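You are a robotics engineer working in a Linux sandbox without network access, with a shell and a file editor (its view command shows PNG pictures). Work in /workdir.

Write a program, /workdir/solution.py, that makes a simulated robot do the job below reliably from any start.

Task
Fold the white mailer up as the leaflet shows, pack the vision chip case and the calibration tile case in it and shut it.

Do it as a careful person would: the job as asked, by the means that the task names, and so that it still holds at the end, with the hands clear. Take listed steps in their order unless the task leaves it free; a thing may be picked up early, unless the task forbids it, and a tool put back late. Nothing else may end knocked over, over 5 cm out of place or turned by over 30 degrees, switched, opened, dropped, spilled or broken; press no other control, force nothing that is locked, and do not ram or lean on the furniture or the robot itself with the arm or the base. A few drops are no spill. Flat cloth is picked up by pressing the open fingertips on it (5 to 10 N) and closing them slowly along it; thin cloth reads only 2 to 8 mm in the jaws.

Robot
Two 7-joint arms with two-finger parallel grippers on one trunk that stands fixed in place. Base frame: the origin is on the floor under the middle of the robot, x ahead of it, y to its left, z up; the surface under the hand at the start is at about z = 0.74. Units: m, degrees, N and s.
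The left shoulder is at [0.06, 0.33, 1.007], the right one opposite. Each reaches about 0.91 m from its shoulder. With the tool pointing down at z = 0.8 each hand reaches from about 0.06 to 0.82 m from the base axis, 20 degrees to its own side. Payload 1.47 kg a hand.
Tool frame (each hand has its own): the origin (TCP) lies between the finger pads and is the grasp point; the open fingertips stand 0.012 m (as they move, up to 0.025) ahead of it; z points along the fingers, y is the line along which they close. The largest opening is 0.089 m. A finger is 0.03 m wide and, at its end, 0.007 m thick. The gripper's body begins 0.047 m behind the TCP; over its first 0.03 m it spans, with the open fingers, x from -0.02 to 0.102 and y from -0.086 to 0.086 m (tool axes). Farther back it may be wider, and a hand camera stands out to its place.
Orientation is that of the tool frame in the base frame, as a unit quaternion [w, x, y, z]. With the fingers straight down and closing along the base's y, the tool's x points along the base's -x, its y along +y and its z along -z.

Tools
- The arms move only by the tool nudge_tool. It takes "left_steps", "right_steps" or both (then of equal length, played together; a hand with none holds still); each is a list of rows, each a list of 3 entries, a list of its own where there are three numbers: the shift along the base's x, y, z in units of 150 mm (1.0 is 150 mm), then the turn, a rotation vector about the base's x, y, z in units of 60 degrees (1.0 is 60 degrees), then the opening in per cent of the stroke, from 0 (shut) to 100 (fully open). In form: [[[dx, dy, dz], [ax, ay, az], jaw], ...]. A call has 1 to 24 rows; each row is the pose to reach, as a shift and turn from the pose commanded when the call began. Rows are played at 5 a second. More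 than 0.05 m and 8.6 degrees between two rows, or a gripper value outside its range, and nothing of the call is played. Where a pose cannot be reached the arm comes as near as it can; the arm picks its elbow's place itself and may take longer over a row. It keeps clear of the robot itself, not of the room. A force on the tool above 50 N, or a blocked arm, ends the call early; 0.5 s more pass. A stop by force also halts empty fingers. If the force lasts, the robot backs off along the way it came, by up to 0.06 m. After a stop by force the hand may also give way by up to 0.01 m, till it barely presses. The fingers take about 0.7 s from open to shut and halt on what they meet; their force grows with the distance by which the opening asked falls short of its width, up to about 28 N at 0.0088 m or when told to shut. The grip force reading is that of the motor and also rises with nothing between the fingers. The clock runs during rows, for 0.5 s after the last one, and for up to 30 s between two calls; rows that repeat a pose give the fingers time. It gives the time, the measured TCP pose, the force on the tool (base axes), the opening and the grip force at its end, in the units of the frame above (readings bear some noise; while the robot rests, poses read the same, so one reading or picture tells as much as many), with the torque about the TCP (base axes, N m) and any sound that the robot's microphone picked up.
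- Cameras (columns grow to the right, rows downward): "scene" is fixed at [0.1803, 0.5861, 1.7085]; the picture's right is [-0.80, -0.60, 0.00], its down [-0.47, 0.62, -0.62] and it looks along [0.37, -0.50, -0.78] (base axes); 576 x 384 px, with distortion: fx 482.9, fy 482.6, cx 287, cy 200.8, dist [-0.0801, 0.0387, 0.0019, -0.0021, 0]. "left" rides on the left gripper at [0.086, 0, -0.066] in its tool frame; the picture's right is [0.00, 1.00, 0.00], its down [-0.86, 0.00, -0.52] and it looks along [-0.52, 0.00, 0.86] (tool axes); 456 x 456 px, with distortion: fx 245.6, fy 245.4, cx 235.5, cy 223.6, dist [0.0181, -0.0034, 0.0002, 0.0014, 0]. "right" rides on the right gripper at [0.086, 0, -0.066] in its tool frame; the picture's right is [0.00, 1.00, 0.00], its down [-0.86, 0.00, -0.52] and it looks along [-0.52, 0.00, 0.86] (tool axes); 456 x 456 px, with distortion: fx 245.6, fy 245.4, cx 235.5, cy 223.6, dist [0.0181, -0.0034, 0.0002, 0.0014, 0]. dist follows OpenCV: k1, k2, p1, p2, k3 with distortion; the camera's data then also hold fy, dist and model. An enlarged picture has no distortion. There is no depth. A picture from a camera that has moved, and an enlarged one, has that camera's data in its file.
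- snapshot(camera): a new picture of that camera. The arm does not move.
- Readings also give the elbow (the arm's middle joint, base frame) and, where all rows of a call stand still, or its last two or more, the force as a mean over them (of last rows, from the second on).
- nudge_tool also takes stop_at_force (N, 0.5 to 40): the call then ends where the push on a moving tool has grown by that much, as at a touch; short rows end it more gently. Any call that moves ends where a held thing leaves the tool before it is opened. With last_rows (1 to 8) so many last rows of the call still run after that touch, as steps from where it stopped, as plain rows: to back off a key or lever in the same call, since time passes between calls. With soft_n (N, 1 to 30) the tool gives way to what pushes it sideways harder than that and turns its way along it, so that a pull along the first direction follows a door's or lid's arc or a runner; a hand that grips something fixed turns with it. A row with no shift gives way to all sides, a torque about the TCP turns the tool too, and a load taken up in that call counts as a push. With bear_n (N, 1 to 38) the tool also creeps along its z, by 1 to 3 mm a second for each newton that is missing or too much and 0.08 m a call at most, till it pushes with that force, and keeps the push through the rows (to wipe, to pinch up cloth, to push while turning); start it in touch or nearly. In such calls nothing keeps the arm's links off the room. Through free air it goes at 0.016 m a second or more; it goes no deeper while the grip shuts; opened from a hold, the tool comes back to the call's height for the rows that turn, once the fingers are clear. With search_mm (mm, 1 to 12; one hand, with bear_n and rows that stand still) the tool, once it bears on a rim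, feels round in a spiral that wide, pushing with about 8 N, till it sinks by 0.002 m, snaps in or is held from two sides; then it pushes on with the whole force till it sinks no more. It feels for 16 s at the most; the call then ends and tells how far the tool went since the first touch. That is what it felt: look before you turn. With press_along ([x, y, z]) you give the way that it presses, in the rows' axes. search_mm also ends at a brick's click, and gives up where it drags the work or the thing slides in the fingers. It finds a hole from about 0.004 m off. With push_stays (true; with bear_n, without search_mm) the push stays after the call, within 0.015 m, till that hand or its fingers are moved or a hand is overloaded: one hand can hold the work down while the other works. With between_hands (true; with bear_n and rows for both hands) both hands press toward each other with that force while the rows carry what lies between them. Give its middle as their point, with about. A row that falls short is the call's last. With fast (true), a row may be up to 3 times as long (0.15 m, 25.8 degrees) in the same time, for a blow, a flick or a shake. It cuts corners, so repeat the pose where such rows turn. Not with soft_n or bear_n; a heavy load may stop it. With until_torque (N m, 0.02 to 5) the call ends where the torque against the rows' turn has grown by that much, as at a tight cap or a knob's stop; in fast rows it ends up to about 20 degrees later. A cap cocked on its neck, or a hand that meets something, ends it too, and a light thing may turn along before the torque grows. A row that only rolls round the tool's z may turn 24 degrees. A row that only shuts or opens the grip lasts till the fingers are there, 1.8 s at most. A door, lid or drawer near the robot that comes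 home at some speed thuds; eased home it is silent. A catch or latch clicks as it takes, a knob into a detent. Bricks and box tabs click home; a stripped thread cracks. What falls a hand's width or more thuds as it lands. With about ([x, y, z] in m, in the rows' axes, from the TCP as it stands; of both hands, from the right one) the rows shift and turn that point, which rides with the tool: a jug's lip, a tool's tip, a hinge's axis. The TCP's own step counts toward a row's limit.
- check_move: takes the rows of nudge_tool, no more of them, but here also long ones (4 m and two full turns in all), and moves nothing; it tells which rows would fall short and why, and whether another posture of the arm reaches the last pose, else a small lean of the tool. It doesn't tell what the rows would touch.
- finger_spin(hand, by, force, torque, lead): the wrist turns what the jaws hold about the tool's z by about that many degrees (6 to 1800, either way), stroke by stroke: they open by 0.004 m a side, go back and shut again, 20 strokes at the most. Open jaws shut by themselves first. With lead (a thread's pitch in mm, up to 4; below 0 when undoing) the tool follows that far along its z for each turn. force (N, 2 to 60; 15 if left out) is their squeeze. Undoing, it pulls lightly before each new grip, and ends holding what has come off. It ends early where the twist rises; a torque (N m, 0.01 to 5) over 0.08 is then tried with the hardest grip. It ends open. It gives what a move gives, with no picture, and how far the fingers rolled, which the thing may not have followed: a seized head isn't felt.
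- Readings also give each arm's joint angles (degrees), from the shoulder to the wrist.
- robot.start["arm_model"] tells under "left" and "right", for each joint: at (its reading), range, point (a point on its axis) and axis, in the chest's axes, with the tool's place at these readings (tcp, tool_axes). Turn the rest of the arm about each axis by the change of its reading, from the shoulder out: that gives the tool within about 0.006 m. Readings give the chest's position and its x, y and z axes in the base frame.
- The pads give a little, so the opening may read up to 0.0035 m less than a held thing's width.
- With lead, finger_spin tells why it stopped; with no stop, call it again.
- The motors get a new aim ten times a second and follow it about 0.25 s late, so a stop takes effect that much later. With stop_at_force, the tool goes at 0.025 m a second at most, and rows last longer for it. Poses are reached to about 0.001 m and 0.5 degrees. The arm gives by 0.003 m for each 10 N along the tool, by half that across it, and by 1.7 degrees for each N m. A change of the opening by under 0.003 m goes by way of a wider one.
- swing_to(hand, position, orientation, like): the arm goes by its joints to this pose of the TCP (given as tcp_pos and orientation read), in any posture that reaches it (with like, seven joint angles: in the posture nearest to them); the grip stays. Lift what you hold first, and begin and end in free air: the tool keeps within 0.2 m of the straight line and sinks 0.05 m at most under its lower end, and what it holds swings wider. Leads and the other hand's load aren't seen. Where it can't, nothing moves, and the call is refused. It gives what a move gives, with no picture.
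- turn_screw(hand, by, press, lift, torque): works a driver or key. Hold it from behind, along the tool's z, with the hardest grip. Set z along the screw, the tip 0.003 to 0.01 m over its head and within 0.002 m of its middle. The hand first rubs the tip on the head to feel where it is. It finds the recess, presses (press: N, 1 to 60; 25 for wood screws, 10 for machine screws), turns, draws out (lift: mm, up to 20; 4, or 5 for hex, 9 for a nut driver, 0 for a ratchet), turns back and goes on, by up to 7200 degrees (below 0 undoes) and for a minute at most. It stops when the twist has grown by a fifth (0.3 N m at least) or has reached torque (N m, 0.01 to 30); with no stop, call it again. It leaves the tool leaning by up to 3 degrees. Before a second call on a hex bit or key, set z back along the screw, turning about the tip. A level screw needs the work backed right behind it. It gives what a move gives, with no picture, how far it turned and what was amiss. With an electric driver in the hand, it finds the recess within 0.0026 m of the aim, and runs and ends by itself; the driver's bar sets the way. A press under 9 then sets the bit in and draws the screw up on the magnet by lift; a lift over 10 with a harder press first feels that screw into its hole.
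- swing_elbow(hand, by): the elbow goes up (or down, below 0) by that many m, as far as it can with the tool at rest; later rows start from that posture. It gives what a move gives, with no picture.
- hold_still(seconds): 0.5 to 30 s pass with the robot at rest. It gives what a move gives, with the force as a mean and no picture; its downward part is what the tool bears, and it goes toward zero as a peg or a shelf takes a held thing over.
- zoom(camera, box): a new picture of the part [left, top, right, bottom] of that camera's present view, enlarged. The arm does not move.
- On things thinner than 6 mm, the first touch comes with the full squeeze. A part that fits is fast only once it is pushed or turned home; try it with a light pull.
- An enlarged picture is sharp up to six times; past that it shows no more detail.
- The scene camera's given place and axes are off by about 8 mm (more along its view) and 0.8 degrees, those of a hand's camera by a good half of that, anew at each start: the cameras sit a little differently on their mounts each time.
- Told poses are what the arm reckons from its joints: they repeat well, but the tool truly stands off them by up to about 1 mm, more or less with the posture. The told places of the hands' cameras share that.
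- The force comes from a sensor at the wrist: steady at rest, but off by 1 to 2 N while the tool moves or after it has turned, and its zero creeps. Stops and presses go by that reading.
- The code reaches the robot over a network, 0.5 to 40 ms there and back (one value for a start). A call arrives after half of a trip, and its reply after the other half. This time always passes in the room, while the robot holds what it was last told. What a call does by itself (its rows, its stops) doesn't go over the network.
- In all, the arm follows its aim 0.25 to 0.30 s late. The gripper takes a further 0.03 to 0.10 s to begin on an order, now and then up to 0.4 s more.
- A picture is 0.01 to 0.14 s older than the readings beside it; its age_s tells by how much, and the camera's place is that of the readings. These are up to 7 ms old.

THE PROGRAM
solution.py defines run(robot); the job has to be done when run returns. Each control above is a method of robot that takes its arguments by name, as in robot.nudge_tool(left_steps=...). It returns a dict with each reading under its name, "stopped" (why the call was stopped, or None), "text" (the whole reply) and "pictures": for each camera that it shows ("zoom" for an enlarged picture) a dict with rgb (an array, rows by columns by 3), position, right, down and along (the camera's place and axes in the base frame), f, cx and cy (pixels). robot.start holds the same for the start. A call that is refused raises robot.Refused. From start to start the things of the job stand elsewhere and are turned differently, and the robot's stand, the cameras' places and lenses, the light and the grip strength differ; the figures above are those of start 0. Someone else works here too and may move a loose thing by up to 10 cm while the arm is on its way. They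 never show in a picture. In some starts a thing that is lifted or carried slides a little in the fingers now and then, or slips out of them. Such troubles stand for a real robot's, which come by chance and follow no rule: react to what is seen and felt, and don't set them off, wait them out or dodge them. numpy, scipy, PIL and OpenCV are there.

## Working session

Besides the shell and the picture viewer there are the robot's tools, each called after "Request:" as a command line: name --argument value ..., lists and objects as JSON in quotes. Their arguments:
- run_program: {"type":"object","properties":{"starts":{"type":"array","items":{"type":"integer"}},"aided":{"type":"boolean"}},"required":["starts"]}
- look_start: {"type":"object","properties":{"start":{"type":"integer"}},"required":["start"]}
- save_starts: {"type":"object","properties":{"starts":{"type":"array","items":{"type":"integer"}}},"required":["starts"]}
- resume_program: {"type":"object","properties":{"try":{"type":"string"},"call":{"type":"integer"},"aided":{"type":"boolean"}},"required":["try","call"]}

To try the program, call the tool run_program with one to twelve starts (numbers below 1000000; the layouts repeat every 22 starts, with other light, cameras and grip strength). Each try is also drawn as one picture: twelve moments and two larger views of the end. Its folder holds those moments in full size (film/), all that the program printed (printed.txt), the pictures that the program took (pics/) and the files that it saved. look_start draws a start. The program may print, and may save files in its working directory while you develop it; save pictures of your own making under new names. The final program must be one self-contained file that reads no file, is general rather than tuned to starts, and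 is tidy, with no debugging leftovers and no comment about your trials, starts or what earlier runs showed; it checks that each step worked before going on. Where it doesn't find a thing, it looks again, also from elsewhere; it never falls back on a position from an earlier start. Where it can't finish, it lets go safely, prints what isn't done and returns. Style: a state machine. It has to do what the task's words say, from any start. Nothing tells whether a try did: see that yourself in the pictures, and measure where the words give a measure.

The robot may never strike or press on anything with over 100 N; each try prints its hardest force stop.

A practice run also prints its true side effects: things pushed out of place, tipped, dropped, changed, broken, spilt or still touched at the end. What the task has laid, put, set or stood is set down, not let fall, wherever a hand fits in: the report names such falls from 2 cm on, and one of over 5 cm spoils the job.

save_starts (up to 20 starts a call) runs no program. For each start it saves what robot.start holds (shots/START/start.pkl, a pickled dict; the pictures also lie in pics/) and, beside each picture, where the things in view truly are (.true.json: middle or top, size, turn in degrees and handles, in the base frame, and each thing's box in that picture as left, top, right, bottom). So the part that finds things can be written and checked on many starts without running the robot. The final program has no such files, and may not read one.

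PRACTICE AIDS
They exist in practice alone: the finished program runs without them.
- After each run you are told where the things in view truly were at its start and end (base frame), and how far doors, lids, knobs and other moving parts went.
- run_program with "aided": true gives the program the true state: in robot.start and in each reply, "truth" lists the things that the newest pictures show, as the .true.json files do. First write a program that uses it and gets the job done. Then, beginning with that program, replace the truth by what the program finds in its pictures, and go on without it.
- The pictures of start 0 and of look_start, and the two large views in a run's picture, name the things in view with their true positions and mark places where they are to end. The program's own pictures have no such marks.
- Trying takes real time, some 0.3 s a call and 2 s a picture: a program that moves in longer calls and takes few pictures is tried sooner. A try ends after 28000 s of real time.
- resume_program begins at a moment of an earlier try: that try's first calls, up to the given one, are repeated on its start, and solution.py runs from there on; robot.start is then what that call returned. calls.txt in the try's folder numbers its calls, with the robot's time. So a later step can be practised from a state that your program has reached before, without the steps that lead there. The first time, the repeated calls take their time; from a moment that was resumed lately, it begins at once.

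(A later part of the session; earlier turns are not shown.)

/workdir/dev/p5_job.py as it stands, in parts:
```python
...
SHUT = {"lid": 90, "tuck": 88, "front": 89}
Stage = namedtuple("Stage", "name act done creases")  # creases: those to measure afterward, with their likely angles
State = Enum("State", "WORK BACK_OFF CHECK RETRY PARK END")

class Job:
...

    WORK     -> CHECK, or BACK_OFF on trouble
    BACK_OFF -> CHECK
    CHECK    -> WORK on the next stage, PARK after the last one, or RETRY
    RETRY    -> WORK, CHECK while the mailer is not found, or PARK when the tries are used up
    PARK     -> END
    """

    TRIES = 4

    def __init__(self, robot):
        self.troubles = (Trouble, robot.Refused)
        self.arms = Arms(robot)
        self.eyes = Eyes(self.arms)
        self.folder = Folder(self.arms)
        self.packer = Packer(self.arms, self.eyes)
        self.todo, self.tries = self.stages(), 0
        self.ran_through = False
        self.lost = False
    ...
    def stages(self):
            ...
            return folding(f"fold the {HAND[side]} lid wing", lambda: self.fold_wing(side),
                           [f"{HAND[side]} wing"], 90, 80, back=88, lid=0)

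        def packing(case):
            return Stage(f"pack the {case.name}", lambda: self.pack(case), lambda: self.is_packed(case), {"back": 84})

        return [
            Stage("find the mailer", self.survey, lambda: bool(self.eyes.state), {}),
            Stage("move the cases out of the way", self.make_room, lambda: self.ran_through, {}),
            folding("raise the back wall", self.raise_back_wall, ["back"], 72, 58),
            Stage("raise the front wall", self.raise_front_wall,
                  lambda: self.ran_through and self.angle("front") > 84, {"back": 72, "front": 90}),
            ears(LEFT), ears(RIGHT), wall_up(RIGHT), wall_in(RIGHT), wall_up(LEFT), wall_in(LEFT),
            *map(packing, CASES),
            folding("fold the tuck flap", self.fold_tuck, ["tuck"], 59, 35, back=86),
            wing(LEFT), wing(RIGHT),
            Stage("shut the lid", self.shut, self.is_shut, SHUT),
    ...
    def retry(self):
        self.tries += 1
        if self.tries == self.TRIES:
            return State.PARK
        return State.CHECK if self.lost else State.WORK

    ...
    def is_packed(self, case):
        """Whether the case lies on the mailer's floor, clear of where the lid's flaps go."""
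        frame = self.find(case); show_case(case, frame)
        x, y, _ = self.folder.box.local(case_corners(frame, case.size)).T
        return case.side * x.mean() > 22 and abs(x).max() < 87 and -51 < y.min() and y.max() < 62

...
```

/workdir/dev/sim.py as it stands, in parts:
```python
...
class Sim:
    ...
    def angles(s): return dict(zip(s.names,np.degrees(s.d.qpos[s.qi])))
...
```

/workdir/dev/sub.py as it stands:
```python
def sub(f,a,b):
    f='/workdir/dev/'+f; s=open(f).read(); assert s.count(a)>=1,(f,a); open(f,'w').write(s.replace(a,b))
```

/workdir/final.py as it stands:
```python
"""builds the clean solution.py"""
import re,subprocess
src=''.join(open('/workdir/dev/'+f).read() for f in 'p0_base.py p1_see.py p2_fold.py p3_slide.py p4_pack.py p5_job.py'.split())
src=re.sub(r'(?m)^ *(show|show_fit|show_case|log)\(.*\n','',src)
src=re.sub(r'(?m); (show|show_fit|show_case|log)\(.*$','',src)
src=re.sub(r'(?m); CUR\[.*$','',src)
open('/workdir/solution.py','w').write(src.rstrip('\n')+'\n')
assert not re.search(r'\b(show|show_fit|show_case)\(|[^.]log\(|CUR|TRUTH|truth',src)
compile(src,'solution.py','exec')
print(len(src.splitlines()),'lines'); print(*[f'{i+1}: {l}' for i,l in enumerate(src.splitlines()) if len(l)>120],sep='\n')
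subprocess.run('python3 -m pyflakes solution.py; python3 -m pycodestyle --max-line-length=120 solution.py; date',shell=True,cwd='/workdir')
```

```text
truly, at the start (base frame, m): white mailer middle [0.563, -0.053, 0.741], turned -112.0 degrees; vision chip case middle [0.557, 0.271, 0.749], turned 80.0 degrees; white mailer inside top [0.567, -0.054, 0.743], turned -112.0 degrees; calibration tile case middle [0.505, -0.504, 0.749], turned -131.0 degrees; white mailer left inner wall middle [0.638, 0.134, 0.741], turned to 0.0 degrees (shut 90.0, open 0.0); white mailer left wall top middle [0.626, 0.103, 0.741], turned to 0.0 degrees (shut 90.0, open 0.0); white mailer left front ear middle [0.529, 0.097, 0.741], turned to -0.0 degrees (shut 90.0, open 0.0); white mailer left outer wall middle [0.613, 0.071, 0.741], turned to -0.0 degrees (shut 90.0, open 0.0); white mailer left back ear middle [0.692, 0.031, 0.741], turned to 0.0 degrees (shut 90.0, open 0.0); white mailer right front ear middle [0.434, -0.137, 0.741], turned to -0.0 degrees (shut 90.0, open 0.0); white mailer right inner wall middle [0.488, -0.239, 0.741], turned to 0.0 degrees (shut 90.0, open 0.0); white mailer right wall top middle [0.5, -0.208, 0.741], turned to 0.0 degrees (shut 90.0, open 0.0); white mailer right outer wall middle [0.513, -0.177, 0.741], turned to -0.0 degrees (shut 90.0, open 0.0); white mailer front wall middle [0.48, -0.019, 0.741], turned to 0.0 degrees (shut 90.0, open 0.0); white mailer left lid wing middle [0.771, -0.014, 0.741], turned to 0.0 degrees (shut 90.0, open 0.0); white mailer right back ear middle [0.598, -0.203, 0.741], turned to 0.0 degrees (shut 90.0, open 0.0)
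truly, at the end (base frame, m): white mailer left wall top middle [0.497, 0.251, 0.802], turned to 91.6 degrees (shut 90.0, open 0.0); white mailer left lid wing middle [0.498, 0.243, 0.778], turned to 89.0 degrees (shut 90.0, open 0.0); white mailer left outer wall middle [0.497, 0.255, 0.772], turned to 89.6 degrees (shut 90.0, open 0.0); white mailer left inner wall middle [0.497, 0.247, 0.772], turned to 87.7 degrees (shut 90.0, open 0.0); white mailer lid middle [0.497, 0.151, 0.8], turned to 91.1 degrees (shut 90.0, open 0.0); white mailer back wall middle [0.555, 0.151, 0.772], turned to 91.2 degrees (shut 90.0, open 0.0); white mailer front wall middle [0.437, 0.151, 0.772], turned to 89.1 degrees (shut 90.0, open 0.0); white mailer tuck flap middle [0.44, 0.151, 0.771], turned to 88.5 degrees (shut 90.0, open 0.0); white mailer right wall top middle [0.496, 0.051, 0.802], turned to 92.9 degrees (shut 90.0, open 0.0); white mailer right lid wing middle [0.496, 0.059, 0.778], turned to 90.5 degrees (shut 90.0, open 0.0); white mailer right inner wall middle [0.496, 0.055, 0.772], turned to 86.4 degrees (shut 90.0, open 0.0); white mailer right outer wall middle [0.496, 0.048, 0.772], turned to 89.6 degrees (shut 90.0, open 0.0)
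truly, parts that move: white mailer left inner wall turns from 90 (shut) to 0 (open) degrees: 0 at the start, 0 to 106.8 on the way, 87.7 at the end; white mailer left wall top turns from 90 (shut) to 0 (open) degrees: 0 at the start, 0 to 99 on the way, 91.6 at the end; white mailer left front ear turns from 90 (shut) to 0 (open) degrees: -0 at the start, -44.7 to 160.7 on the way, 89.5 at the end; white mailer left outer wall turns from 90 (shut) to 0 (open) degrees: -0 at the start, -0 to 90.4 on the way, 89.6 at the end; white mailer left back ear turns from 90 (shut) to 0 (open) degrees: 0 at the start, 0 to 144.4 on the way, 89.5 at the end; white mailer right front ear turns from 90 (shut) to 0 (open) degrees: -0 at the start, -44.7 to 161.1 on the way, 89.5 at the end; white mailer right inner wall turns from 90 (shut) to 0 (open) degrees: 0 at the start, 0 to 108.7 on the way, 86.4 at the end; white mailer right wall top turns from 90 (shut) to 0 (open) degrees: 0 at the start, 0 to 99.4 on the way, 92.9 at the end
The mailer is folded, packed and shut.

start 104: the program ran to its end; ended at 761 s after 358 calls; force stops 0; side effects: none; picture: runs/059_start104/film.png
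truly, at the start (base frame, m): white mailer middle [0.594, 0.0, 0.741], turned -50.0 degrees; vision chip case middle [0.604, 0.282, 0.749], turned 180.0 degrees; white mailer inside top [0.597, 0.002, 0.743], turned -50.0 degrees; calibration tile case middle [0.663, -0.325, 0.749], turned 34.0 degrees; white mailer left inner wall middle [0.464, 0.153, 0.741], turned to 0.0 degrees (shut 90.0, open 0.0); white mailer left wall top middle [0.486, 0.128, 0.741], turned to 0.0 degrees (shut 90.0, open 0.0); white mailer left outer wall middle [0.507, 0.102, 0.741], turned to -0.0 degrees (shut 90.0, open 0.0); white mailer left front ear middle [0.445, 0.039, 0.741], turned to -0.0 degrees (shut 90.0, open 0.0); white mailer left back ear middle [0.58, 0.153, 0.741], turned to 0.0 degrees (shut 90.0, open 0.0); white mailer front wall middle [0.526, -0.058, 0.741], turned to 0.0 degrees (shut 90.0, open 0.0); white mailer left lid wing middle [0.656, 0.202, 0.741], turned to 0.0 degrees (shut 90.0, open 0.0); white mailer back wall middle [0.662, 0.058, 0.741], turned to -0.0 degrees (shut 90.0, open 0.0); white mailer lid middle [0.729, 0.114, 0.741], turned to -0.0 degrees (shut 90.0, open 0.0); white mailer right front ear middle [0.608, -0.153, 0.741], turned to -0.0 degrees (shut 90.0, open 0.0); white mailer right outer wall middle [0.68, -0.102, 0.741], turned to -0.0 degrees (shut 90.0, open 0.0); white mailer right back ear middle [0.743, -0.04, 0.741], turned to 0.0 degrees (shut 90.0, open 0.0)
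truly, at the end (base frame, m): white mailer left wall top middle [0.508, 0.251, 0.802], turned to 92.2 degrees (shut 90.0, open 0.0); white mailer left lid wing middle [0.508, 0.242, 0.778], turned to 91.7 degrees (shut 90.0, open 0.0); white mailer left outer wall middle [0.508, 0.255, 0.772], turned to 89.6 degrees (shut 90.0, open 0.0); white mailer left inner wall middle [0.508, 0.247, 0.772], turned to 87.1 degrees (shut 90.0, open 0.0); white mailer lid middle [0.507, 0.151, 0.8], turned to 91.3 degrees (shut 90.0, open 0.0); white mailer front wall middle [0.447, 0.152, 0.772], turned to 89.4 degrees (shut 90.0, open 0.0); white mailer tuck flap middle [0.45, 0.152, 0.771], turned to 88.2 degrees (shut 90.0, open 0.0); white mailer back wall middle [0.565, 0.15, 0.772], turned to 91.0 degrees (shut 90.0, open 0.0); white mailer right wall top middle [0.506, 0.051, 0.802], turned to 92.3 degrees (shut 90.0, open 0.0); white mailer right lid wing middle [0.506, 0.059, 0.778], turned to 89.0 degrees (shut 90.0, open 0.0); white mailer right inner wall middle [0.506, 0.055, 0.772], turned to 87.0 degrees (shut 90.0, open 0.0); white mailer right outer wall middle [0.506, 0.047, 0.772], turned to 89.6 degrees (shut 90.0, open 0.0)
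truly, parts that move: white mailer left inner wall turns from 90 (shut) to 0 (open) degrees: 0 at the start, 0 to 108.3 on the way, 87.1 at the end; white mailer left wall top turns from 90 (shut) to 0 (open) degrees: 0 at the start, 0 to 98.6 on the way, 92.2 at the end; white mailer left outer wall turns from 90 (shut) to 0 (open) degrees: -0 at the start, -0 to 90.4 on the way, 89.6 at the end; white mailer left front ear turns from 90 (shut) to 0 (open) degrees: -0 at the start, -28.3 to 159.9 on the way, 89.5 at the end; white mailer left back ear turns from 90 (shut) to 0 (open) degrees: 0 at the start, 0 to 146 on the way, 89.5 at the end; white mailer front wall turns from 90 (shut) to 0 (open) degrees: 0 at the start, -7.9 to 147.1 on the way, 89.4 at the end; white mailer left lid wing turns from 90 (shut) to 0 (open) degrees: 0 at the start, -0.1 to 156.4 on the way, 91.7 at the end; white mailer back wall turns from 90 (shut) to 0 (open) degrees: -0 at the start, -4.2 to 132.9 on the way, 91 at the end
The mailer is folded, packed and shut.

start 105: the program ran to its end; ended at 879 s after 412 calls; force stops 0; side effects: none; picture: runs/059_start105/film.png
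truly, at the start (base frame, m): white mailer middle [0.57, 0.06, 0.741], turned 27.0 degrees; vision chip case middle [0.688, 0.327, 0.749], turned -137.0 degrees; white mailer inside top [0.569, 0.063, 0.743], turned 27.0 degrees; calibration tile case middle [0.595, -0.288, 0.749], turned 28.0 degrees; white mailer left front ear middle [0.498, -0.076, 0.741], turned to -0.0 degrees (shut 90.0, open 0.0); white mailer left inner wall middle [0.391, -0.031, 0.741], turned to -0.0 degrees (shut 90.0, open 0.0); white mailer left wall top middle [0.421, -0.016, 0.741], turned to -0.0 degrees (shut 90.0, open 0.0); white mailer left outer wall middle [0.451, -0.001, 0.741], turned to -0.0 degrees (shut 90.0, open 0.0); white mailer front wall middle [0.611, -0.02, 0.741], turned to 0.0 degrees (shut 90.0, open 0.0); white mailer left back ear middle [0.418, 0.081, 0.741], turned to 0.0 degrees (shut 90.0, open 0.0); white mailer tuck flap middle [0.452, 0.293, 0.741], turned to -0.0 degrees (shut 90.0, open 0.0)
truly, at the end (base frame, m): white mailer left wall top middle [0.51, 0.25, 0.803], turned to 89.5 degrees (shut 90.0, open 0.0); white mailer left lid wing middle [0.51, 0.241, 0.778], turned to 89.9 degrees (shut 90.0, open 0.0); white mailer left outer wall middle [0.51, 0.253, 0.772], turned to 89.5 degrees (shut 90.0, open 0.0); white mailer left inner wall middle [0.51, 0.246, 0.773], turned to 89.9 degrees (shut 90.0, open 0.0); white mailer lid middle [0.51, 0.149, 0.8], turned to 91.5 degrees (shut 90.0, open 0.0); white mailer front wall middle [0.45, 0.15, 0.772], turned to 89.5 degrees (shut 90.0, open 0.0); white mailer tuck flap middle [0.453, 0.15, 0.771], turned to 88.1 degrees (shut 90.0, open 0.0); white mailer back wall middle [0.568,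 0.149, 0.772], turned to 90.8 degrees (shut 90.0, open 0.0); white mailer right wall top middle [0.509, 0.049, 0.802], turned to 92.3 degrees (shut 90.0, open 0.0); white mailer right lid wing middle [0.509, 0.057, 0.778], turned to 90.2 degrees (shut 90.0, open 0.0); white mailer right inner wall middle [0.509, 0.053, 0.772], turned to 87.0 degrees (shut 90.0, open 0.0); white mailer right outer wall middle [0.509, 0.046, 0.772], turned to 89.6 degrees (shut 90.0, open 0.0)
truly, parts that move: white mailer left front ear turns from 90 (shut) to 0 (open) degrees: -0 at the start, -52.2 to 158.4 on the way, 89.5 at the end; white mailer left inner wall turns from 90 (shut) to 0 (open) degrees: -0 at the start, -0 to 110.2 on the way, 89.9 at the end; white mailer left wall top turns from 90 (shut) to 0 (open) degrees: -0 at the start, -0 to 99.4 on the way, 89.5 at the end; white mailer left outer wall turns from 90 (shut) to 0 (open) degrees: -0 at the start, -0 to 90.4 on the way, 89.5 at the end; white mailer front wall turns from 90 (shut) to 0 (open) degrees: 0 at the start, -8.4 to 153.1 on the way, 89.5 at the end; white mailer left back ear turns from 90 (shut) to 0 (open) degrees: 0 at the start, 0 to 144.5 on the way, 89.5 at the end; white mailer tuck flap turns from 90 (shut) to 0 (open) degrees: -0 at the start, -0.1 to 120.5 on the way, 88.1 at the end; white mailer lid turns from 90 (shut) to 0 (open) degrees: -0 at the start, -3.4 to 91.5 on the way, 91.5 at the end
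The mailer is folded, packed and shut.
```

```bash
cd /workdir; cmp solution.py bak/solution_058.py && cmp solution.py runs/059_start105/solution.py && echo same; python3 - <<'E'
import glob,cv2,numpy as np
a=[];b=[]
for s in (88,89,91,92,94,96,97,98,99,102,104,105):
    ps=sorted(glob.glob(f'runs/059_start{s}/pics/*.png'),key=lambda p:int(p.split('/')[-1].split('_')[0]))
    for L,p,c in ((a,ps[-3],np.s_[90:270,105:365]),(b,ps[-1],np.s_[35:215,50:310])):
        im=cv2.imread(p)[c].copy(); cv2.putText(im,str(s),(5,18),0,.6,(0,255,255),2); L.append(im)
cv2.imwrite('view/end059.png',np.vstack([np.hstack(x) for x in (a[:6],b[:6],a[6:],b[6:])]))
E
grep -nE "open\(|^import|^from|pickle|truth" solution.py
```

```text
same
6:import itertools
7:import re
8:from collections import namedtuple
9:from enum import Enum
10:from functools import partial
12:import cv2
13:import numpy as np
14:from scipy.spatial.transform import Rotation
```

View /workdir/view/end059.png

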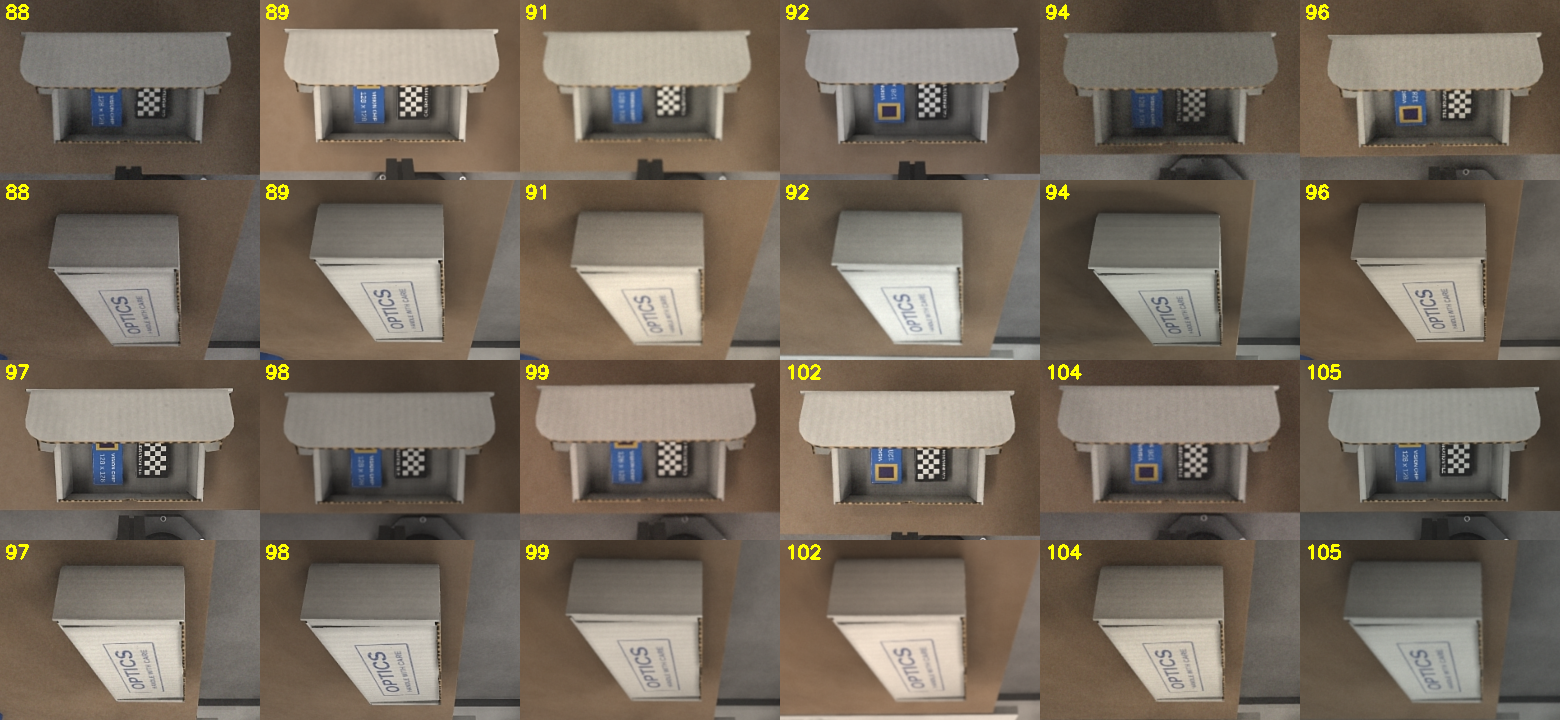

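```bash
cd /workdir; python3 - <<'E'
exec(open('/workdir/dev/sub.py').read())
sub('p5_job.py','''Stage = namedtuple("Stage", "name act done creases")  # creases: those to measure afterward, with their likely angles
''','''TRIES, CARRYING_TRIES = 4, 8  # a case that slips from the fingers has only to be picked up again
# A stage's creases are those to measure afterward, with their likely angles.
Stage = namedtuple("Stage", "name act done creases tries", defaults=[TRIES])
''')
sub('p5_job.py','''    TRIES = 4

''','')
sub('p5_job.py','lambda: self.is_packed(case), {"back": 84})','lambda: self.is_packed(case),\n                         {"back": 84}, CARRYING_TRIES)')
sub('p5_job.py','self.make_room, lambda: self.ran_through, {})','self.make_room, lambda: self.ran_through, {}, CARRYING_TRIES)')
sub('p5_job.py','self.tries == self.TRIES','self.tries == self.todo[0].tries')
E
python3 final.py 2>/dev/null; diff bak/solution_058.py solution.py; cp solution.py bak/solution_060.py
```

```text
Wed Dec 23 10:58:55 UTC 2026
1374 lines

1091c1091,1093
< Stage = namedtuple("Stage", "name act done creases")  # creases: those to measure afterward, with their likely angles
---
> TRIES, CARRYING_TRIES = 4, 8  # a case that slips from the fingers has only to be picked up again
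> # A stage's creases are those to measure afterward, with their likely angles.
> Stage = namedtuple("Stage", "name act done creases tries", defaults=[TRIES])
1105,1106d1106
<     TRIES = 4
< 
1141c1141,1142
<             return Stage(f"pack the {case.name}", lambda: self.pack(case), lambda: self.is_packed(case), {"back": 84})
---
>             return Stage(f"pack the {case.name}", lambda: self.pack(case), lambda: self.is_packed(case),
>                          {"back": 84}, CARRYING_TRIES)
1145c1146
<             Stage("move the cases out of the way", self.make_room, lambda: self.ran_through, {}),
---
>             Stage("move the cases out of the way", self.make_room, lambda: self.ran_through, {}, CARRYING_TRIES),
1191c1192
<         if self.tries == self.TRIES:
---
>         if self.tries == self.todo[0].tries:
```

Request:
run_program --starts '[1002,2017,3033,4049,5066,6081,7101,8119,9134,10163]'

```text
start 1002: the program ran to its end; ended at 774 s after 359 calls; force stops 0; side effects: none; picture: runs/060_start1002/film.png
truly, at the start (base frame, m): white mailer middle [0.563, 0.063, 0.741], turned -139.0 degrees; vision chip case middle [0.475, 0.256, 0.749], turned -148.0 degrees; white mailer inside top [0.565, 0.06, 0.743], turned -139.0 degrees; calibration tile case middle [0.646, -0.391, 0.749], turned 97.0 degrees; white mailer front wall middle [0.504, 0.131, 0.741], turned to 0.0 degrees (shut 90.0, open 0.0); white mailer left front ear middle [0.6, 0.213, 0.741], turned to -0.0 degrees (shut 90.0, open 0.0); white mailer right inner wall middle [0.411, -0.068, 0.741], turned to 0.0 degrees (shut 90.0, open 0.0); white mailer right wall top middle [0.436, -0.046, 0.741], turned to 0.0 degrees (shut 90.0, open 0.0); white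 mailer right back ear middle [0.525, -0.086, 0.741], turned to 0.0 degrees (shut 90.0, open 0.0); white mailer right outer wall middle [0.461, -0.024, 0.741], turned to -0.0 degrees (shut 90.0, open 0.0); white mailer right lid wing middle [0.593, -0.146, 0.741], turned to 0.0 degrees (shut 90.0, open 0.0); white mailer right front ear middle [0.41, 0.048, 0.741], turned to -0.0 degrees (shut 90.0, open 0.0); white mailer left outer wall middle [0.664, 0.151, 0.741], turned to -0.0 degrees (shut 90.0, open 0.0); white mailer left wall top middle [0.69, 0.173, 0.741], turned to 0.0 degrees (shut 90.0, open 0.0); white mailer left inner wall middle [0.715, 0.195, 0.741], turned to 0.0 degrees (shut 90.0, open 0.0); white mailer back wall middle [0.621, -0.004, 0.741], turned to -0.0 degrees (shut 90.0, open 0.0)
truly, at the end (base frame, m): white mailer left wall top middle [0.493, 0.252, 0.802], turned to 92.4 degrees (shut 90.0, open 0.0); white mailer left lid wing middle [0.494, 0.244, 0.778], turned to 89.4 degrees (shut 90.0, open 0.0); white mailer left outer wall middle [0.493, 0.255, 0.772], turned to 89.6 degrees (shut 90.0, open 0.0); white mailer left inner wall middle [0.493, 0.248, 0.772], turned to 87.0 degrees (shut 90.0, open 0.0); white mailer lid middle [0.494, 0.152, 0.8], turned to 91.6 degrees (shut 90.0, open 0.0); white mailer back wall middle [0.552, 0.152, 0.772], turned to 90.7 degrees (shut 90.0, open 0.0); white mailer front wall middle [0.434, 0.152, 0.772], turned to 89.6 degrees (shut 90.0, open 0.0); white mailer tuck flap middle [0.437, 0.152, 0.771], turned to 87.9 degrees (shut 90.0, open 0.0); white mailer right wall top middle [0.493, 0.051, 0.802], turned to 92.3 degrees (shut 90.0, open 0.0); white mailer right lid wing middle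 [0.494, 0.059, 0.778], turned to 89.0 degrees (shut 90.0, open 0.0); white mailer right inner wall middle [0.493, 0.055, 0.772], turned to 87.0 degrees (shut 90.0, open 0.0); white mailer right outer wall middle [0.493, 0.048, 0.772], turned to 89.6 degrees (shut 90.0, open 0.0)
truly, parts that move: white mailer front wall turns from 90 (shut) to 0 (open) degrees: 0 at the start, -9.2 to 147.8 on the way, 89.6 at the end; white mailer left front ear turns from 90 (shut) to 0 (open) degrees: -0 at the start, -31.4 to 161 on the way, 89.5 at the end; white mailer right inner wall turns from 90 (shut) to 0 (open) degrees: 0 at the start, 0 to 109.7 on the way, 87 at the end; white mailer right wall top turns from 90 (shut) to 0 (open) degrees: 0 at the start, 0 to 99.3 on the way, 92.3 at the end; white mailer right back ear turns from 90 (shut) to 0 (open) degrees: 0 at the start, 0 to 142.7 on the way, 89.5 at the end; white mailer right outer wall turns from 90 (shut) to 0 (open) degrees: -0 at the start, -0 to 90.4 on the way, 89.6 at the end; white mailer right lid wing turns from 90 (shut) to 0 (open) degrees: 0 at the start, 0 to 149.2 on the way, 89 at the end; white mailer right front ear turns from 90 (shut) to 0 (open) degrees: -0 at the start, -31.4 to 159.4 on the way, 89.5 at the end
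The mailer is folded, packed and shut.

start 2017: the program ran to its end; ended at 807 s after 382 calls; force stops 0; side effects: none; picture: runs/060_start2017/film.png
truly, at the start (base frame, m): white mailer middle [0.44, 0.018, 0.741], turned -93.0 degrees; vision chip case middle [0.693, 0.212, 0.749], turned -129.0 degrees; white mailer inside top [0.444, 0.017, 0.743], turned -93.0 degrees; calibration tile case middle [0.658, -0.23, 0.749], turned -127.0 degrees; scrap tray middle [0.63, 0.915, 0.751], turned -90.0 degrees; white mailer right inner wall middle [0.429, -0.183, 0.741], turned to 0.0 degrees (shut 90.0, open 0.0); white mailer right wall top middle [0.431, -0.15, 0.741], turned to 0.0 degrees (shut 90.0, open 0.0); white mailer right outer wall middle [0.433, -0.116, 0.741], turned to -0.0 degrees (shut 90.0, open 0.0); white mailer right front ear middle [0.345, -0.103, 0.741], turned to -0.0 degrees (shut 90.0, open 0.0); white mailer right back ear middle [0.521, -0.113, 0.741], turned to 0.0 degrees (shut 90.0, open 0.0); white mailer right lid wing middle [0.612, -0.106, 0.741], turned to 0.0 degrees (shut 90.0, open 0.0); white mailer front wall middle [0.351, 0.023, 0.741], turned to 0.0 degrees (shut 90.0, open 0.0); white mailer back wall middle [0.53, 0.013, 0.741], turned to -0.0 degrees (shut 90.0, open 0.0); white mailer lid middle [0.617, 0.008, 0.741], turned to -0.0 degrees (shut 90.0, open 0.0)
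truly, at the end (base frame, m): white mailer left wall top middle [0.493, 0.251, 0.802], turned to 92.4 degrees (shut 90.0, open 0.0); white mailer left lid wing middle [0.493, 0.243, 0.778], turned to 89.5 degrees (shut 90.0, open 0.0); white mailer left outer wall middle [0.493, 0.254, 0.772], turned to 89.6 degrees (shut 90.0, open 0.0); white mailer left inner wall middle [0.493, 0.247, 0.772], turned to 87.0 degrees (shut 90.0, open 0.0); white mailer lid middle [0.491, 0.151, 0.8], turned to 91.1 degrees (shut 90.0, open 0.0); white mailer back wall middle [0.549, 0.15, 0.772], turned to 91.2 degrees (shut 90.0, open 0.0); white mailer front wall middle [0.432, 0.152, 0.772], turned to 89.1 degrees (shut 90.0, open 0.0); white mailer tuck flap middle [0.435, 0.151, 0.771], turned to 88.5 degrees (shut 90.0, open 0.0); white mailer right wall top middle [0.49, 0.05, 0.802], turned to 91.9 degrees (shut 90.0, open 0.0); white mailer right lid wing middle [0.49, 0.058, 0.778], turned to 89.0 degrees (shut 90.0, open 0.0); white mailer right inner wall middle [0.49, 0.054, 0.772], turned to 87.4 degrees (shut 90.0, open 0.0); white mailer right outer wall middle [0.49, 0.047, 0.772], turned to 89.6 degrees (shut 90.0, open 0.0)
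truly, parts that move: white mailer right inner wall turns from 90 (shut) to 0 (open) degrees: 0 at the start, 0 to 109.2 on the way, 87.4 at the end; white mailer right wall top turns from 90 (shut) to 0 (open) degrees: 0 at the start, 0 to 99.4 on the way, 91.9 at the end; white mailer right outer wall turns from 90 (shut) to 0 (open) degrees: -0 at the start, -0 to 90.4 on the way, 89.6 at the end; white mailer right front ear turns from 90 (shut) to 0 (open) degrees: -0 at the start, -27.9 to 158.7 on the way, 89.5 at the end; white mailer right back ear turns from 90 (shut) to 0 (open) degrees: 0 at the start, 0 to 144.6 on the way, 89.5 at the end; white mailer right lid wing turns from 90 (shut) to 0 (open) degrees: 0 at the start, 0 to 152 on the way, 89 at the end; white mailer front wall turns from 90 (shut) to 0 (open) degrees: 0 at the start, -9.2 to 147 on the way, 89.1 at the end; white mailer back wall turns from 90 (shut) to 0 (open) degrees: -0 at the start, -5 to 132.9 on the way, 91.2 at the end
The mailer is folded, packed and shut.

start 3033: the program ran to its end; ended at 770 s after 351 calls; force stops 0; side effects: none; picture: runs/060_start3033/film.png
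truly, at the start (base frame, m): white mailer middle [0.571, -0.064, 0.741], turned 35.0 degrees; vision chip case middle [0.55, 0.365, 0.749], turned 10.0 degrees; white mailer inside top [0.569, -0.061, 0.743], turned 35.0 degrees; calibration tile case middle [0.568, -0.34, 0.749], turned -119.0 degrees; white mailer tuck flap middle [0.422, 0.151, 0.741], turned to -0.0 degrees (shut 90.0, open 0.0); white mailer lid middle [0.47, 0.082, 0.741], turned to -0.0 degrees (shut 90.0, open 0.0); white mailer left wall top middle [0.433, -0.159, 0.741], turned to 0.0 degrees (shut 90.0, open 0.0); white mailer left inner wall middle [0.405, -0.178, 0.741], turned to 0.0 degrees (shut 90.0, open 0.0); white mailer left outer wall middle [0.461, -0.14, 0.741], turned to -0.0 degrees (shut 90.0, open 0.0); white mailer right lid wing middle [0.564, 0.148, 0.741], turned to 0.0 degrees (shut 90.0, open 0.0); white mailer left lid wing middle [0.375, 0.018, 0.741], turned to 0.0 degrees (shut 90.0, open 0.0); white mailer back wall middle [0.52, 0.01, 0.741], turned to -0.0 degrees (shut 90.0, open 0.0); white mailer left front ear middle [0.517, -0.208, 0.741], turned to -0.0 degrees (shut 90.0, open 0.0); white mailer left back ear middle [0.417, -0.063, 0.741], turned to 0.0 degrees (shut 90.0, open 0.0); white mailer right back ear middle [0.625, 0.08, 0.741], turned to 0.0 degrees (shut 90.0, open 0.0); white mailer front wall middle [0.622, -0.138, 0.741], turned to 0.0 degrees (shut 90.0, open 0.0)
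truly, at the end (base frame, m): white mailer left wall top middle [0.494, 0.252, 0.802], turned to 92.3 degrees (shut 90.0, open 0.0); white mailer left lid wing middle [0.495, 0.244, 0.778], turned to 90.8 degrees (shut 90.0, open 0.0); white mailer left outer wall middle [0.494, 0.255, 0.772], turned to 89.6 degrees (shut 90.0, open 0.0); white mailer left inner wall middle [0.494, 0.248, 0.772], turned to 87.0 degrees (shut 90.0, open 0.0); white mailer lid middle [0.495, 0.152, 0.8], turned to 91.1 degrees (shut 90.0, open 0.0); white mailer back wall middle [0.553, 0.152, 0.772], turned to 91.2 degrees (shut 90.0, open 0.0); white mailer front wall middle [0.435, 0.152, 0.772], turned to 89.1 degrees (shut 90.0, open 0.0); white mailer right wall top middle [0.494, 0.052, 0.802], turned to 92.8 degrees (shut 90.0, open 0.0); white mailer right lid wing middle [0.495, 0.059, 0.778], turned to 89.0 degrees (shut 90.0, open 0.0); white mailer right inner wall middle [0.494, 0.056, 0.772], turned to 86.5 degrees (shut 90.0, open 0.0); white mailer right outer wall middle [0.494, 0.048, 0.772], turned to 89.6 degrees (shut 90.0, open 0.0)
truly, parts that move: white mailer tuck flap turns from 90 (shut) to 0 (open) degrees: -0 at the start, -0.6 to 119.6 on the way, 88.5 at the end; white mailer lid turns from 90 (shut) to 0 (open) degrees: -0 at the start, -3.8 to 91.1 on the way, 91.1 at the end; white mailer left wall top turns from 90 (shut) to 0 (open) degrees: 0 at the start, 0 to 98.7 on the way, 92.3 at the end; white mailer left inner wall turns from 90 (shut) to 0 (open) degrees: 0 at the start, 0 to 108.7 on the way, 87 at the end; white mailer left outer wall turns from 90 (shut) to 0 (open) degrees: -0 at the start, -0 to 90.4 on the way, 89.6 at the end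; white mailer right lid wing turns from 90 (shut) to 0 (open) degrees: 0 at the start, 0 to 150.6 on the way, 89 at the end; white mailer left lid wing turns from 90 (shut) to 0 (open) degrees: 0 at the start, 0 to 156.2 on the way, 90.8 at the end; white mailer back wall turns from 90 (shut) to 0 (open) degrees: -0 at the start, -5.3 to 132.8 on the way, 91.2 at the end
The mailer is folded, packed and shut.

start 4049: the program ran to its end; ended at 806 s after 378 calls; force stops 0; side effects: none; picture: runs/060_start4049/film.png
truly, at the start (base frame, m): white mailer middle [0.48, 0.093, 0.741], turned -74.0 degrees; vision chip case middle [0.533, 0.376, 0.749], turned -141.0 degrees; white mailer inside top [0.484, 0.094, 0.743], turned -74.0 degrees; calibration tile case middle [0.644, -0.191, 0.749], turned 48.0 degrees; white mailer left wall top middle [0.435, 0.254, 0.741], turned to 0.0 degrees (shut 90.0, open 0.0); white mailer left inner wall middle [0.426, 0.286, 0.741], turned to 0.0 degrees (shut 90.0, open 0.0); white mailer left outer wall middle [0.444, 0.222, 0.741], turned to -0.0 degrees (shut 90.0, open 0.0); white mailer left back ear middle [0.532, 0.238, 0.741], turned to 0.0 degrees (shut 90.0, open 0.0); white mailer left front ear middle [0.362, 0.191, 0.741], turned to -0.0 degrees (shut 90.0, open 0.0); white mailer left lid wing middle [0.622, 0.251, 0.741], turned to 0.0 degrees (shut 90.0, open 0.0); white mailer right front ear middle [0.429, -0.053, 0.741], turned to -0.0 degrees (shut 90.0, open 0.0); white mailer right inner wall middle [0.534, -0.101, 0.741], turned to 0.0 degrees (shut 90.0, open 0.0); white mailer right wall top middle [0.525, -0.069, 0.741], turned to 0.0 degrees (shut 90.0, open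 0.0); white mailer back wall middle [0.567, 0.117, 0.741], turned to -0.0 degrees (shut 90.0, open 0.0); white mailer front wall middle [0.394, 0.069, 0.741], turned to 0.0 degrees (shut 90.0, open 0.0); white mailer right outer wall middle [0.516, -0.036, 0.741], turned to -0.0 degrees (shut 90.0, open 0.0)
truly, at the end (base frame, m): white mailer left wall top middle [0.493, 0.25, 0.802], turned to 91.4 degrees (shut 90.0, open 0.0); white mailer left lid wing middle [0.493, 0.242, 0.778], turned to 90.2 degrees (shut 90.0, open 0.0); white mailer left outer wall middle [0.493, 0.254, 0.772], turned to 89.6 degrees (shut 90.0, open 0.0); white mailer left inner wall middle [0.493, 0.246, 0.772], turned to 87.9 degrees (shut 90.0, open 0.0); white mailer lid middle [0.493, 0.15, 0.8], turned to 91.2 degrees (shut 90.0, open 0.0); white mailer back wall middle [0.551, 0.15, 0.772], turned to 91.1 degrees (shut 90.0, open 0.0); white mailer front wall middle [0.433, 0.15, 0.772], turned to 89.2 degrees (shut 90.0, open 0.0); white mailer tuck flap middle [0.436, 0.15, 0.771], turned to 88.4 degrees (shut 90.0, open 0.0); white mailer right wall top middle [0.492, 0.05, 0.802], turned to 92.3 degrees (shut 90.0, open 0.0); white mailer right lid wing middle [0.493, 0.058, 0.778], turned to 90.5 degrees (shut 90.0, open 0.0); white mailer right inner wall middle [0.492, 0.054, 0.772], turned to 87.0 degrees (shut 90.0, open 0.0); white mailer right outer wall middle [0.492, 0.046, 0.772], turned to 89.6 degrees (shut 90.0, open 0.0)
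truly, parts that move: white mailer left wall top turns from 90 (shut) to 0 (open) degrees: 0 at the start, 0 to 98.5 on the way, 91.4 at the end; white mailer left inner wall turns from 90 (shut) to 0 (open) degrees: 0 at the start, 0 to 108 on the way, 87.9 at the end; white mailer left outer wall turns from 90 (shut) to 0 (open) degrees: -0 at the start, -0 to 90.4 on the way, 89.6 at the end; white mailer left back ear turns from 90 (shut) to 0 (open) degrees: 0 at the start, 0 to 142.5 on the way, 89.5 at the end; white mailer left front ear turns from 90 (shut) to 0 (open) degrees: -0 at the start, -33.5 to 159.8 on the way, 89.5 at the end; white mailer left lid wing turns from 90 (shut) to 0 (open) degrees: 0 at the start, -0.3 to 156.6 on the way, 90.2 at the end; white mailer right front ear turns from 90 (shut) to 0 (open) degrees: -0 at the start, -33.5 to 161.8 on the way, 89.5 at the end; white mailer right inner wall turns from 90 (shut) to 0 (open) degrees: 0 at the start, 0 to 110.3 on the way, 87 at the end
The mailer is folded, packed and shut.

start 5066: the program ran to its end; ended at 780 s after 357 calls; force stops 0; side effects: none; picture: runs/060_start5066/film.png
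truly, at the start (base frame, m): white mailer middle [0.555, -0.059, 0.741], turned -124.0 degrees; vision chip case middle [0.651, 0.286, 0.749], turned 0.0 degrees; white mailer inside top [0.559, -0.061, 0.743], turned -124.0 degrees; calibration tile case middle [0.66, -0.389, 0.749], turned 47.0 degrees; white mailer left front ear middle [0.552, 0.095, 0.741], turned to -0.0 degrees (shut 90.0, open 0.0); white mailer front wall middle [0.481, -0.01, 0.741], turned to 0.0 degrees (shut 90.0, open 0.0); white mailer left outer wall middle [0.63, 0.052, 0.741], turned to -0.0 degrees (shut 90.0, open 0.0); white mailer left wall top middle [0.649, 0.08, 0.741], turned to 0.0 degrees (shut 90.0, open 0.0); white mailer left inner wall middle [0.667, 0.108, 0.741], turned to 0.0 degrees (shut 90.0, open 0.0); white mailer right front ear middle [0.412, -0.115, 0.741], turned to -0.0 degrees (shut 90.0, open 0.0); white mailer right inner wall middle [0.443, -0.226, 0.741], turned to 0.0 degrees (shut 90.0, open 0.0); white mailer right wall top middle [0.462, -0.199, 0.741], turned to 0.0 degrees (shut 90.0, open 0.0); white mailer right outer wall middle [0.481, -0.171, 0.741], turned to -0.0 degrees (shut 90.0, open 0.0); white mailer left back ear middle [0.699, -0.003, 0.741], turned to 0.0 degrees (shut 90.0, open 0.0); white mailer right back ear middle [0.558, -0.213, 0.741], turned to 0.0 degrees (shut 90.0, open 0.0); white mailer back wall middle [0.63, -0.109, 0.741], turned to -0.0 degrees (shut 90.0, open 0.0)
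truly, at the end (base frame, m): white mailer left wall top middle [0.506, 0.25, 0.802], turned to 92.2 degrees (shut 90.0, open 0.0); white mailer left lid wing middle [0.507, 0.242, 0.778], turned to 89.0 degrees (shut 90.0, open 0.0); white mailer left outer wall middle [0.506, 0.253, 0.772], turned to 89.6 degrees (shut 90.0, open 0.0); white mailer left inner wall middle [0.506, 0.246, 0.772], turned to 87.1 degrees (shut 90.0, open 0.0); white mailer lid middle [0.506, 0.15, 0.8], turned to 91.6 degrees (shut 90.0, open 0.0); white mailer front wall middle [0.446, 0.15, 0.772], turned to 89.6 degrees (shut 90.0, open 0.0); white mailer tuck flap middle [0.449, 0.15, 0.771], turned to 88.0 degrees (shut 90.0, open 0.0); white mailer back wall middle [0.564, 0.149, 0.772], turned to 90.7 degrees (shut 90.0, open 0.0); white mailer right wall top middle [0.505, 0.049, 0.802], turned to 92.3 degrees (shut 90.0, open 0.0); white mailer right lid wing middle [0.506, 0.057, 0.778], turned to 89.2 degrees (shut 90.0, open 0.0); white mailer right inner wall middle [0.505, 0.053, 0.772], turned to 87.0 degrees (shut 90.0, open 0.0); white mailer right outer wall middle [0.505, 0.046, 0.772], turned to 89.6 degrees (shut 90.0, open 0.0)
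truly, parts that move: white mailer left front ear turns from 90 (shut) to 0 (open) degrees: -0 at the start, -41.8 to 162.1 on the way, 89.5 at the end; white mailer front wall turns from 90 (shut) to 0 (open) degrees: 0 at the start, -8.2 to 150.3 on the way, 89.6 at the end; white mailer left outer wall turns from 90 (shut) to 0 (open) degrees: -0 at the start, -0 to 90.4 on the way, 89.6 at the end; white mailer left wall top turns from 90 (shut) to 0 (open) degrees: 0 at the start, 0 to 98.7 on the way, 92.2 at the end; white mailer left inner wall turns from 90 (shut) to 0 (open) degrees: 0 at the start, 0 to 109.4 on the way, 87.1 at the end; white mailer right front ear turns from 90 (shut) to 0 (open) degrees: -0 at the start, -41.8 to 161 on the way, 89.5 at the end; white mailer right inner wall turns from 90 (shut) to 0 (open) degrees: 0 at the start, 0 to 109.4 on the way, 87 at the end; white mailer right wall top turns from 90 (shut) to 0 (open) degrees: 0 at the start, 0 to 99.5 on the way, 92.3 at the end
The mailer is folded, packed and shut.

start 6081: the program ran to its end; ended at 797 s after 369 calls; force stops 0; side effects: none; picture: runs/060_start6081/film.png
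truly, at the start (base frame, m): white mailer middle [0.618, 0.037, 0.741], turned 43.0 degrees; vision chip case middle [0.512, 0.427, 0.749], turned 19.0 degrees; white mailer inside top [0.615, 0.04, 0.743], turned 43.0 degrees; calibration tile case middle [0.596, -0.229, 0.749], turned 63.0 degrees; white mailer left inner wall middle [0.471, -0.101, 0.741], turned to 0.0 degrees (shut 90.0, open 0.0); white mailer left wall top middle [0.495, -0.078, 0.741], turned to 0.0 degrees (shut 90.0, open 0.0); white mailer left outer wall middle [0.52, -0.055, 0.741], turned to -0.0 degrees (shut 90.0, open 0.0); white mailer left back ear middle [0.466, 0.015, 0.741], turned to 0.0 degrees (shut 90.0, open 0.0); white mailer left front ear middle [0.586, -0.114, 0.741], turned to -0.0 degrees (shut 90.0, open 0.0); white mailer tuck flap middle [0.439, 0.228, 0.741], turned to -0.0 degrees (shut 90.0, open 0.0); white mailer left lid wing middle [0.412, 0.089, 0.741], turned to 0.0 degrees (shut 90.0, open 0.0); white mailer lid middle [0.497, 0.166, 0.741], turned to -0.0 degrees (shut 90.0, open 0.0); white mailer back wall middle [0.557, 0.102, 0.741], turned to -0.0 degrees (shut 90.0, open 0.0); white mailer front wall middle [0.679, -0.028, 0.741], turned to 0.0 degrees (shut 90.0, open 0.0); white mailer right lid wing middle [0.579, 0.246, 0.741], turned to 0.0 degrees (shut 90.0, open 0.0); white mailer right back ear middle [0.65, 0.188, 0.741], turned to 0.0 degrees (shut 90.0, open 0.0)
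truly, at the end (base frame, m): white mailer left wall top middle [0.505, 0.252, 0.802], turned to 90.7 degrees (shut 90.0, open 0.0); white mailer left lid wing middle [0.505, 0.244, 0.778], turned to 89.0 degrees (shut 90.0, open 0.0); white mailer left outer wall middle [0.505, 0.255, 0.772], turned to 89.5 degrees (shut 90.0, open 0.0); white mailer left inner wall middle [0.505, 0.248, 0.772], turned to 88.6 degrees (shut 90.0, open 0.0); white mailer lid middle [0.505, 0.151, 0.8], turned to 91.1 degrees (shut 90.0, open 0.0); white mailer front wall middle [0.445, 0.152, 0.772], turned to 89.1 degrees (shut 90.0, open 0.0); white mailer tuck flap middle [0.448, 0.152, 0.771], turned to 88.5 degrees (shut 90.0, open 0.0); white mailer back wall middle [0.563, 0.151, 0.772], turned to 91.2 degrees (shut 90.0, open 0.0); white mailer right wall top middle [0.504, 0.051, 0.802], turned to 92.9 degrees (shut 90.0, open 0.0); white mailer right lid wing middle [0.504, 0.059, 0.778], turned to 89.6 degrees (shut 90.0, open 0.0); white mailer right inner wall middle [0.504, 0.055, 0.772], turned to 86.4 degrees (shut 90.0, open 0.0); white mailer right outer wall middle [0.504, 0.048, 0.772], turned to 89.6 degrees (shut 90.0, open 0.0)
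truly, parts that move: white mailer left inner wall turns from 90 (shut) to 0 (open) degrees: 0 at the start, 0 to 107.5 on the way, 88.6 at the end; white mailer left wall top turns from 90 (shut) to 0 (open) degrees: 0 at the start, 0 to 99 on the way, 90.7 at the end; white mailer left outer wall turns from 90 (shut) to 0 (open) degrees: -0 at the start, -0 to 90.4 on the way, 89.5 at the end; white mailer left back ear turns from 90 (shut) to 0 (open) degrees: 0 at the start, 0 to 143.5 on the way, 89.5 at the end; white mailer left front ear turns from 90 (shut) to 0 (open) degrees: -0 at the start, -27.9 to 161.1 on the way, 89.5 at the end; white mailer tuck flap turns from 90 (shut) to 0 (open) degrees: -0 at the start, -0 to 120.4 on the way, 88.5 at the end; white mailer left lid wing turns from 90 (shut) to 0 (open) degrees: 0 at the start, -0.1 to 149.8 on the way, 89 at the end; white mailer lid turns from 90 (shut) to 0 (open) degrees: -0 at the start, -3.8 to 91.1 on the way, 91.1 at the end
The mailer is folded, packed and shut.

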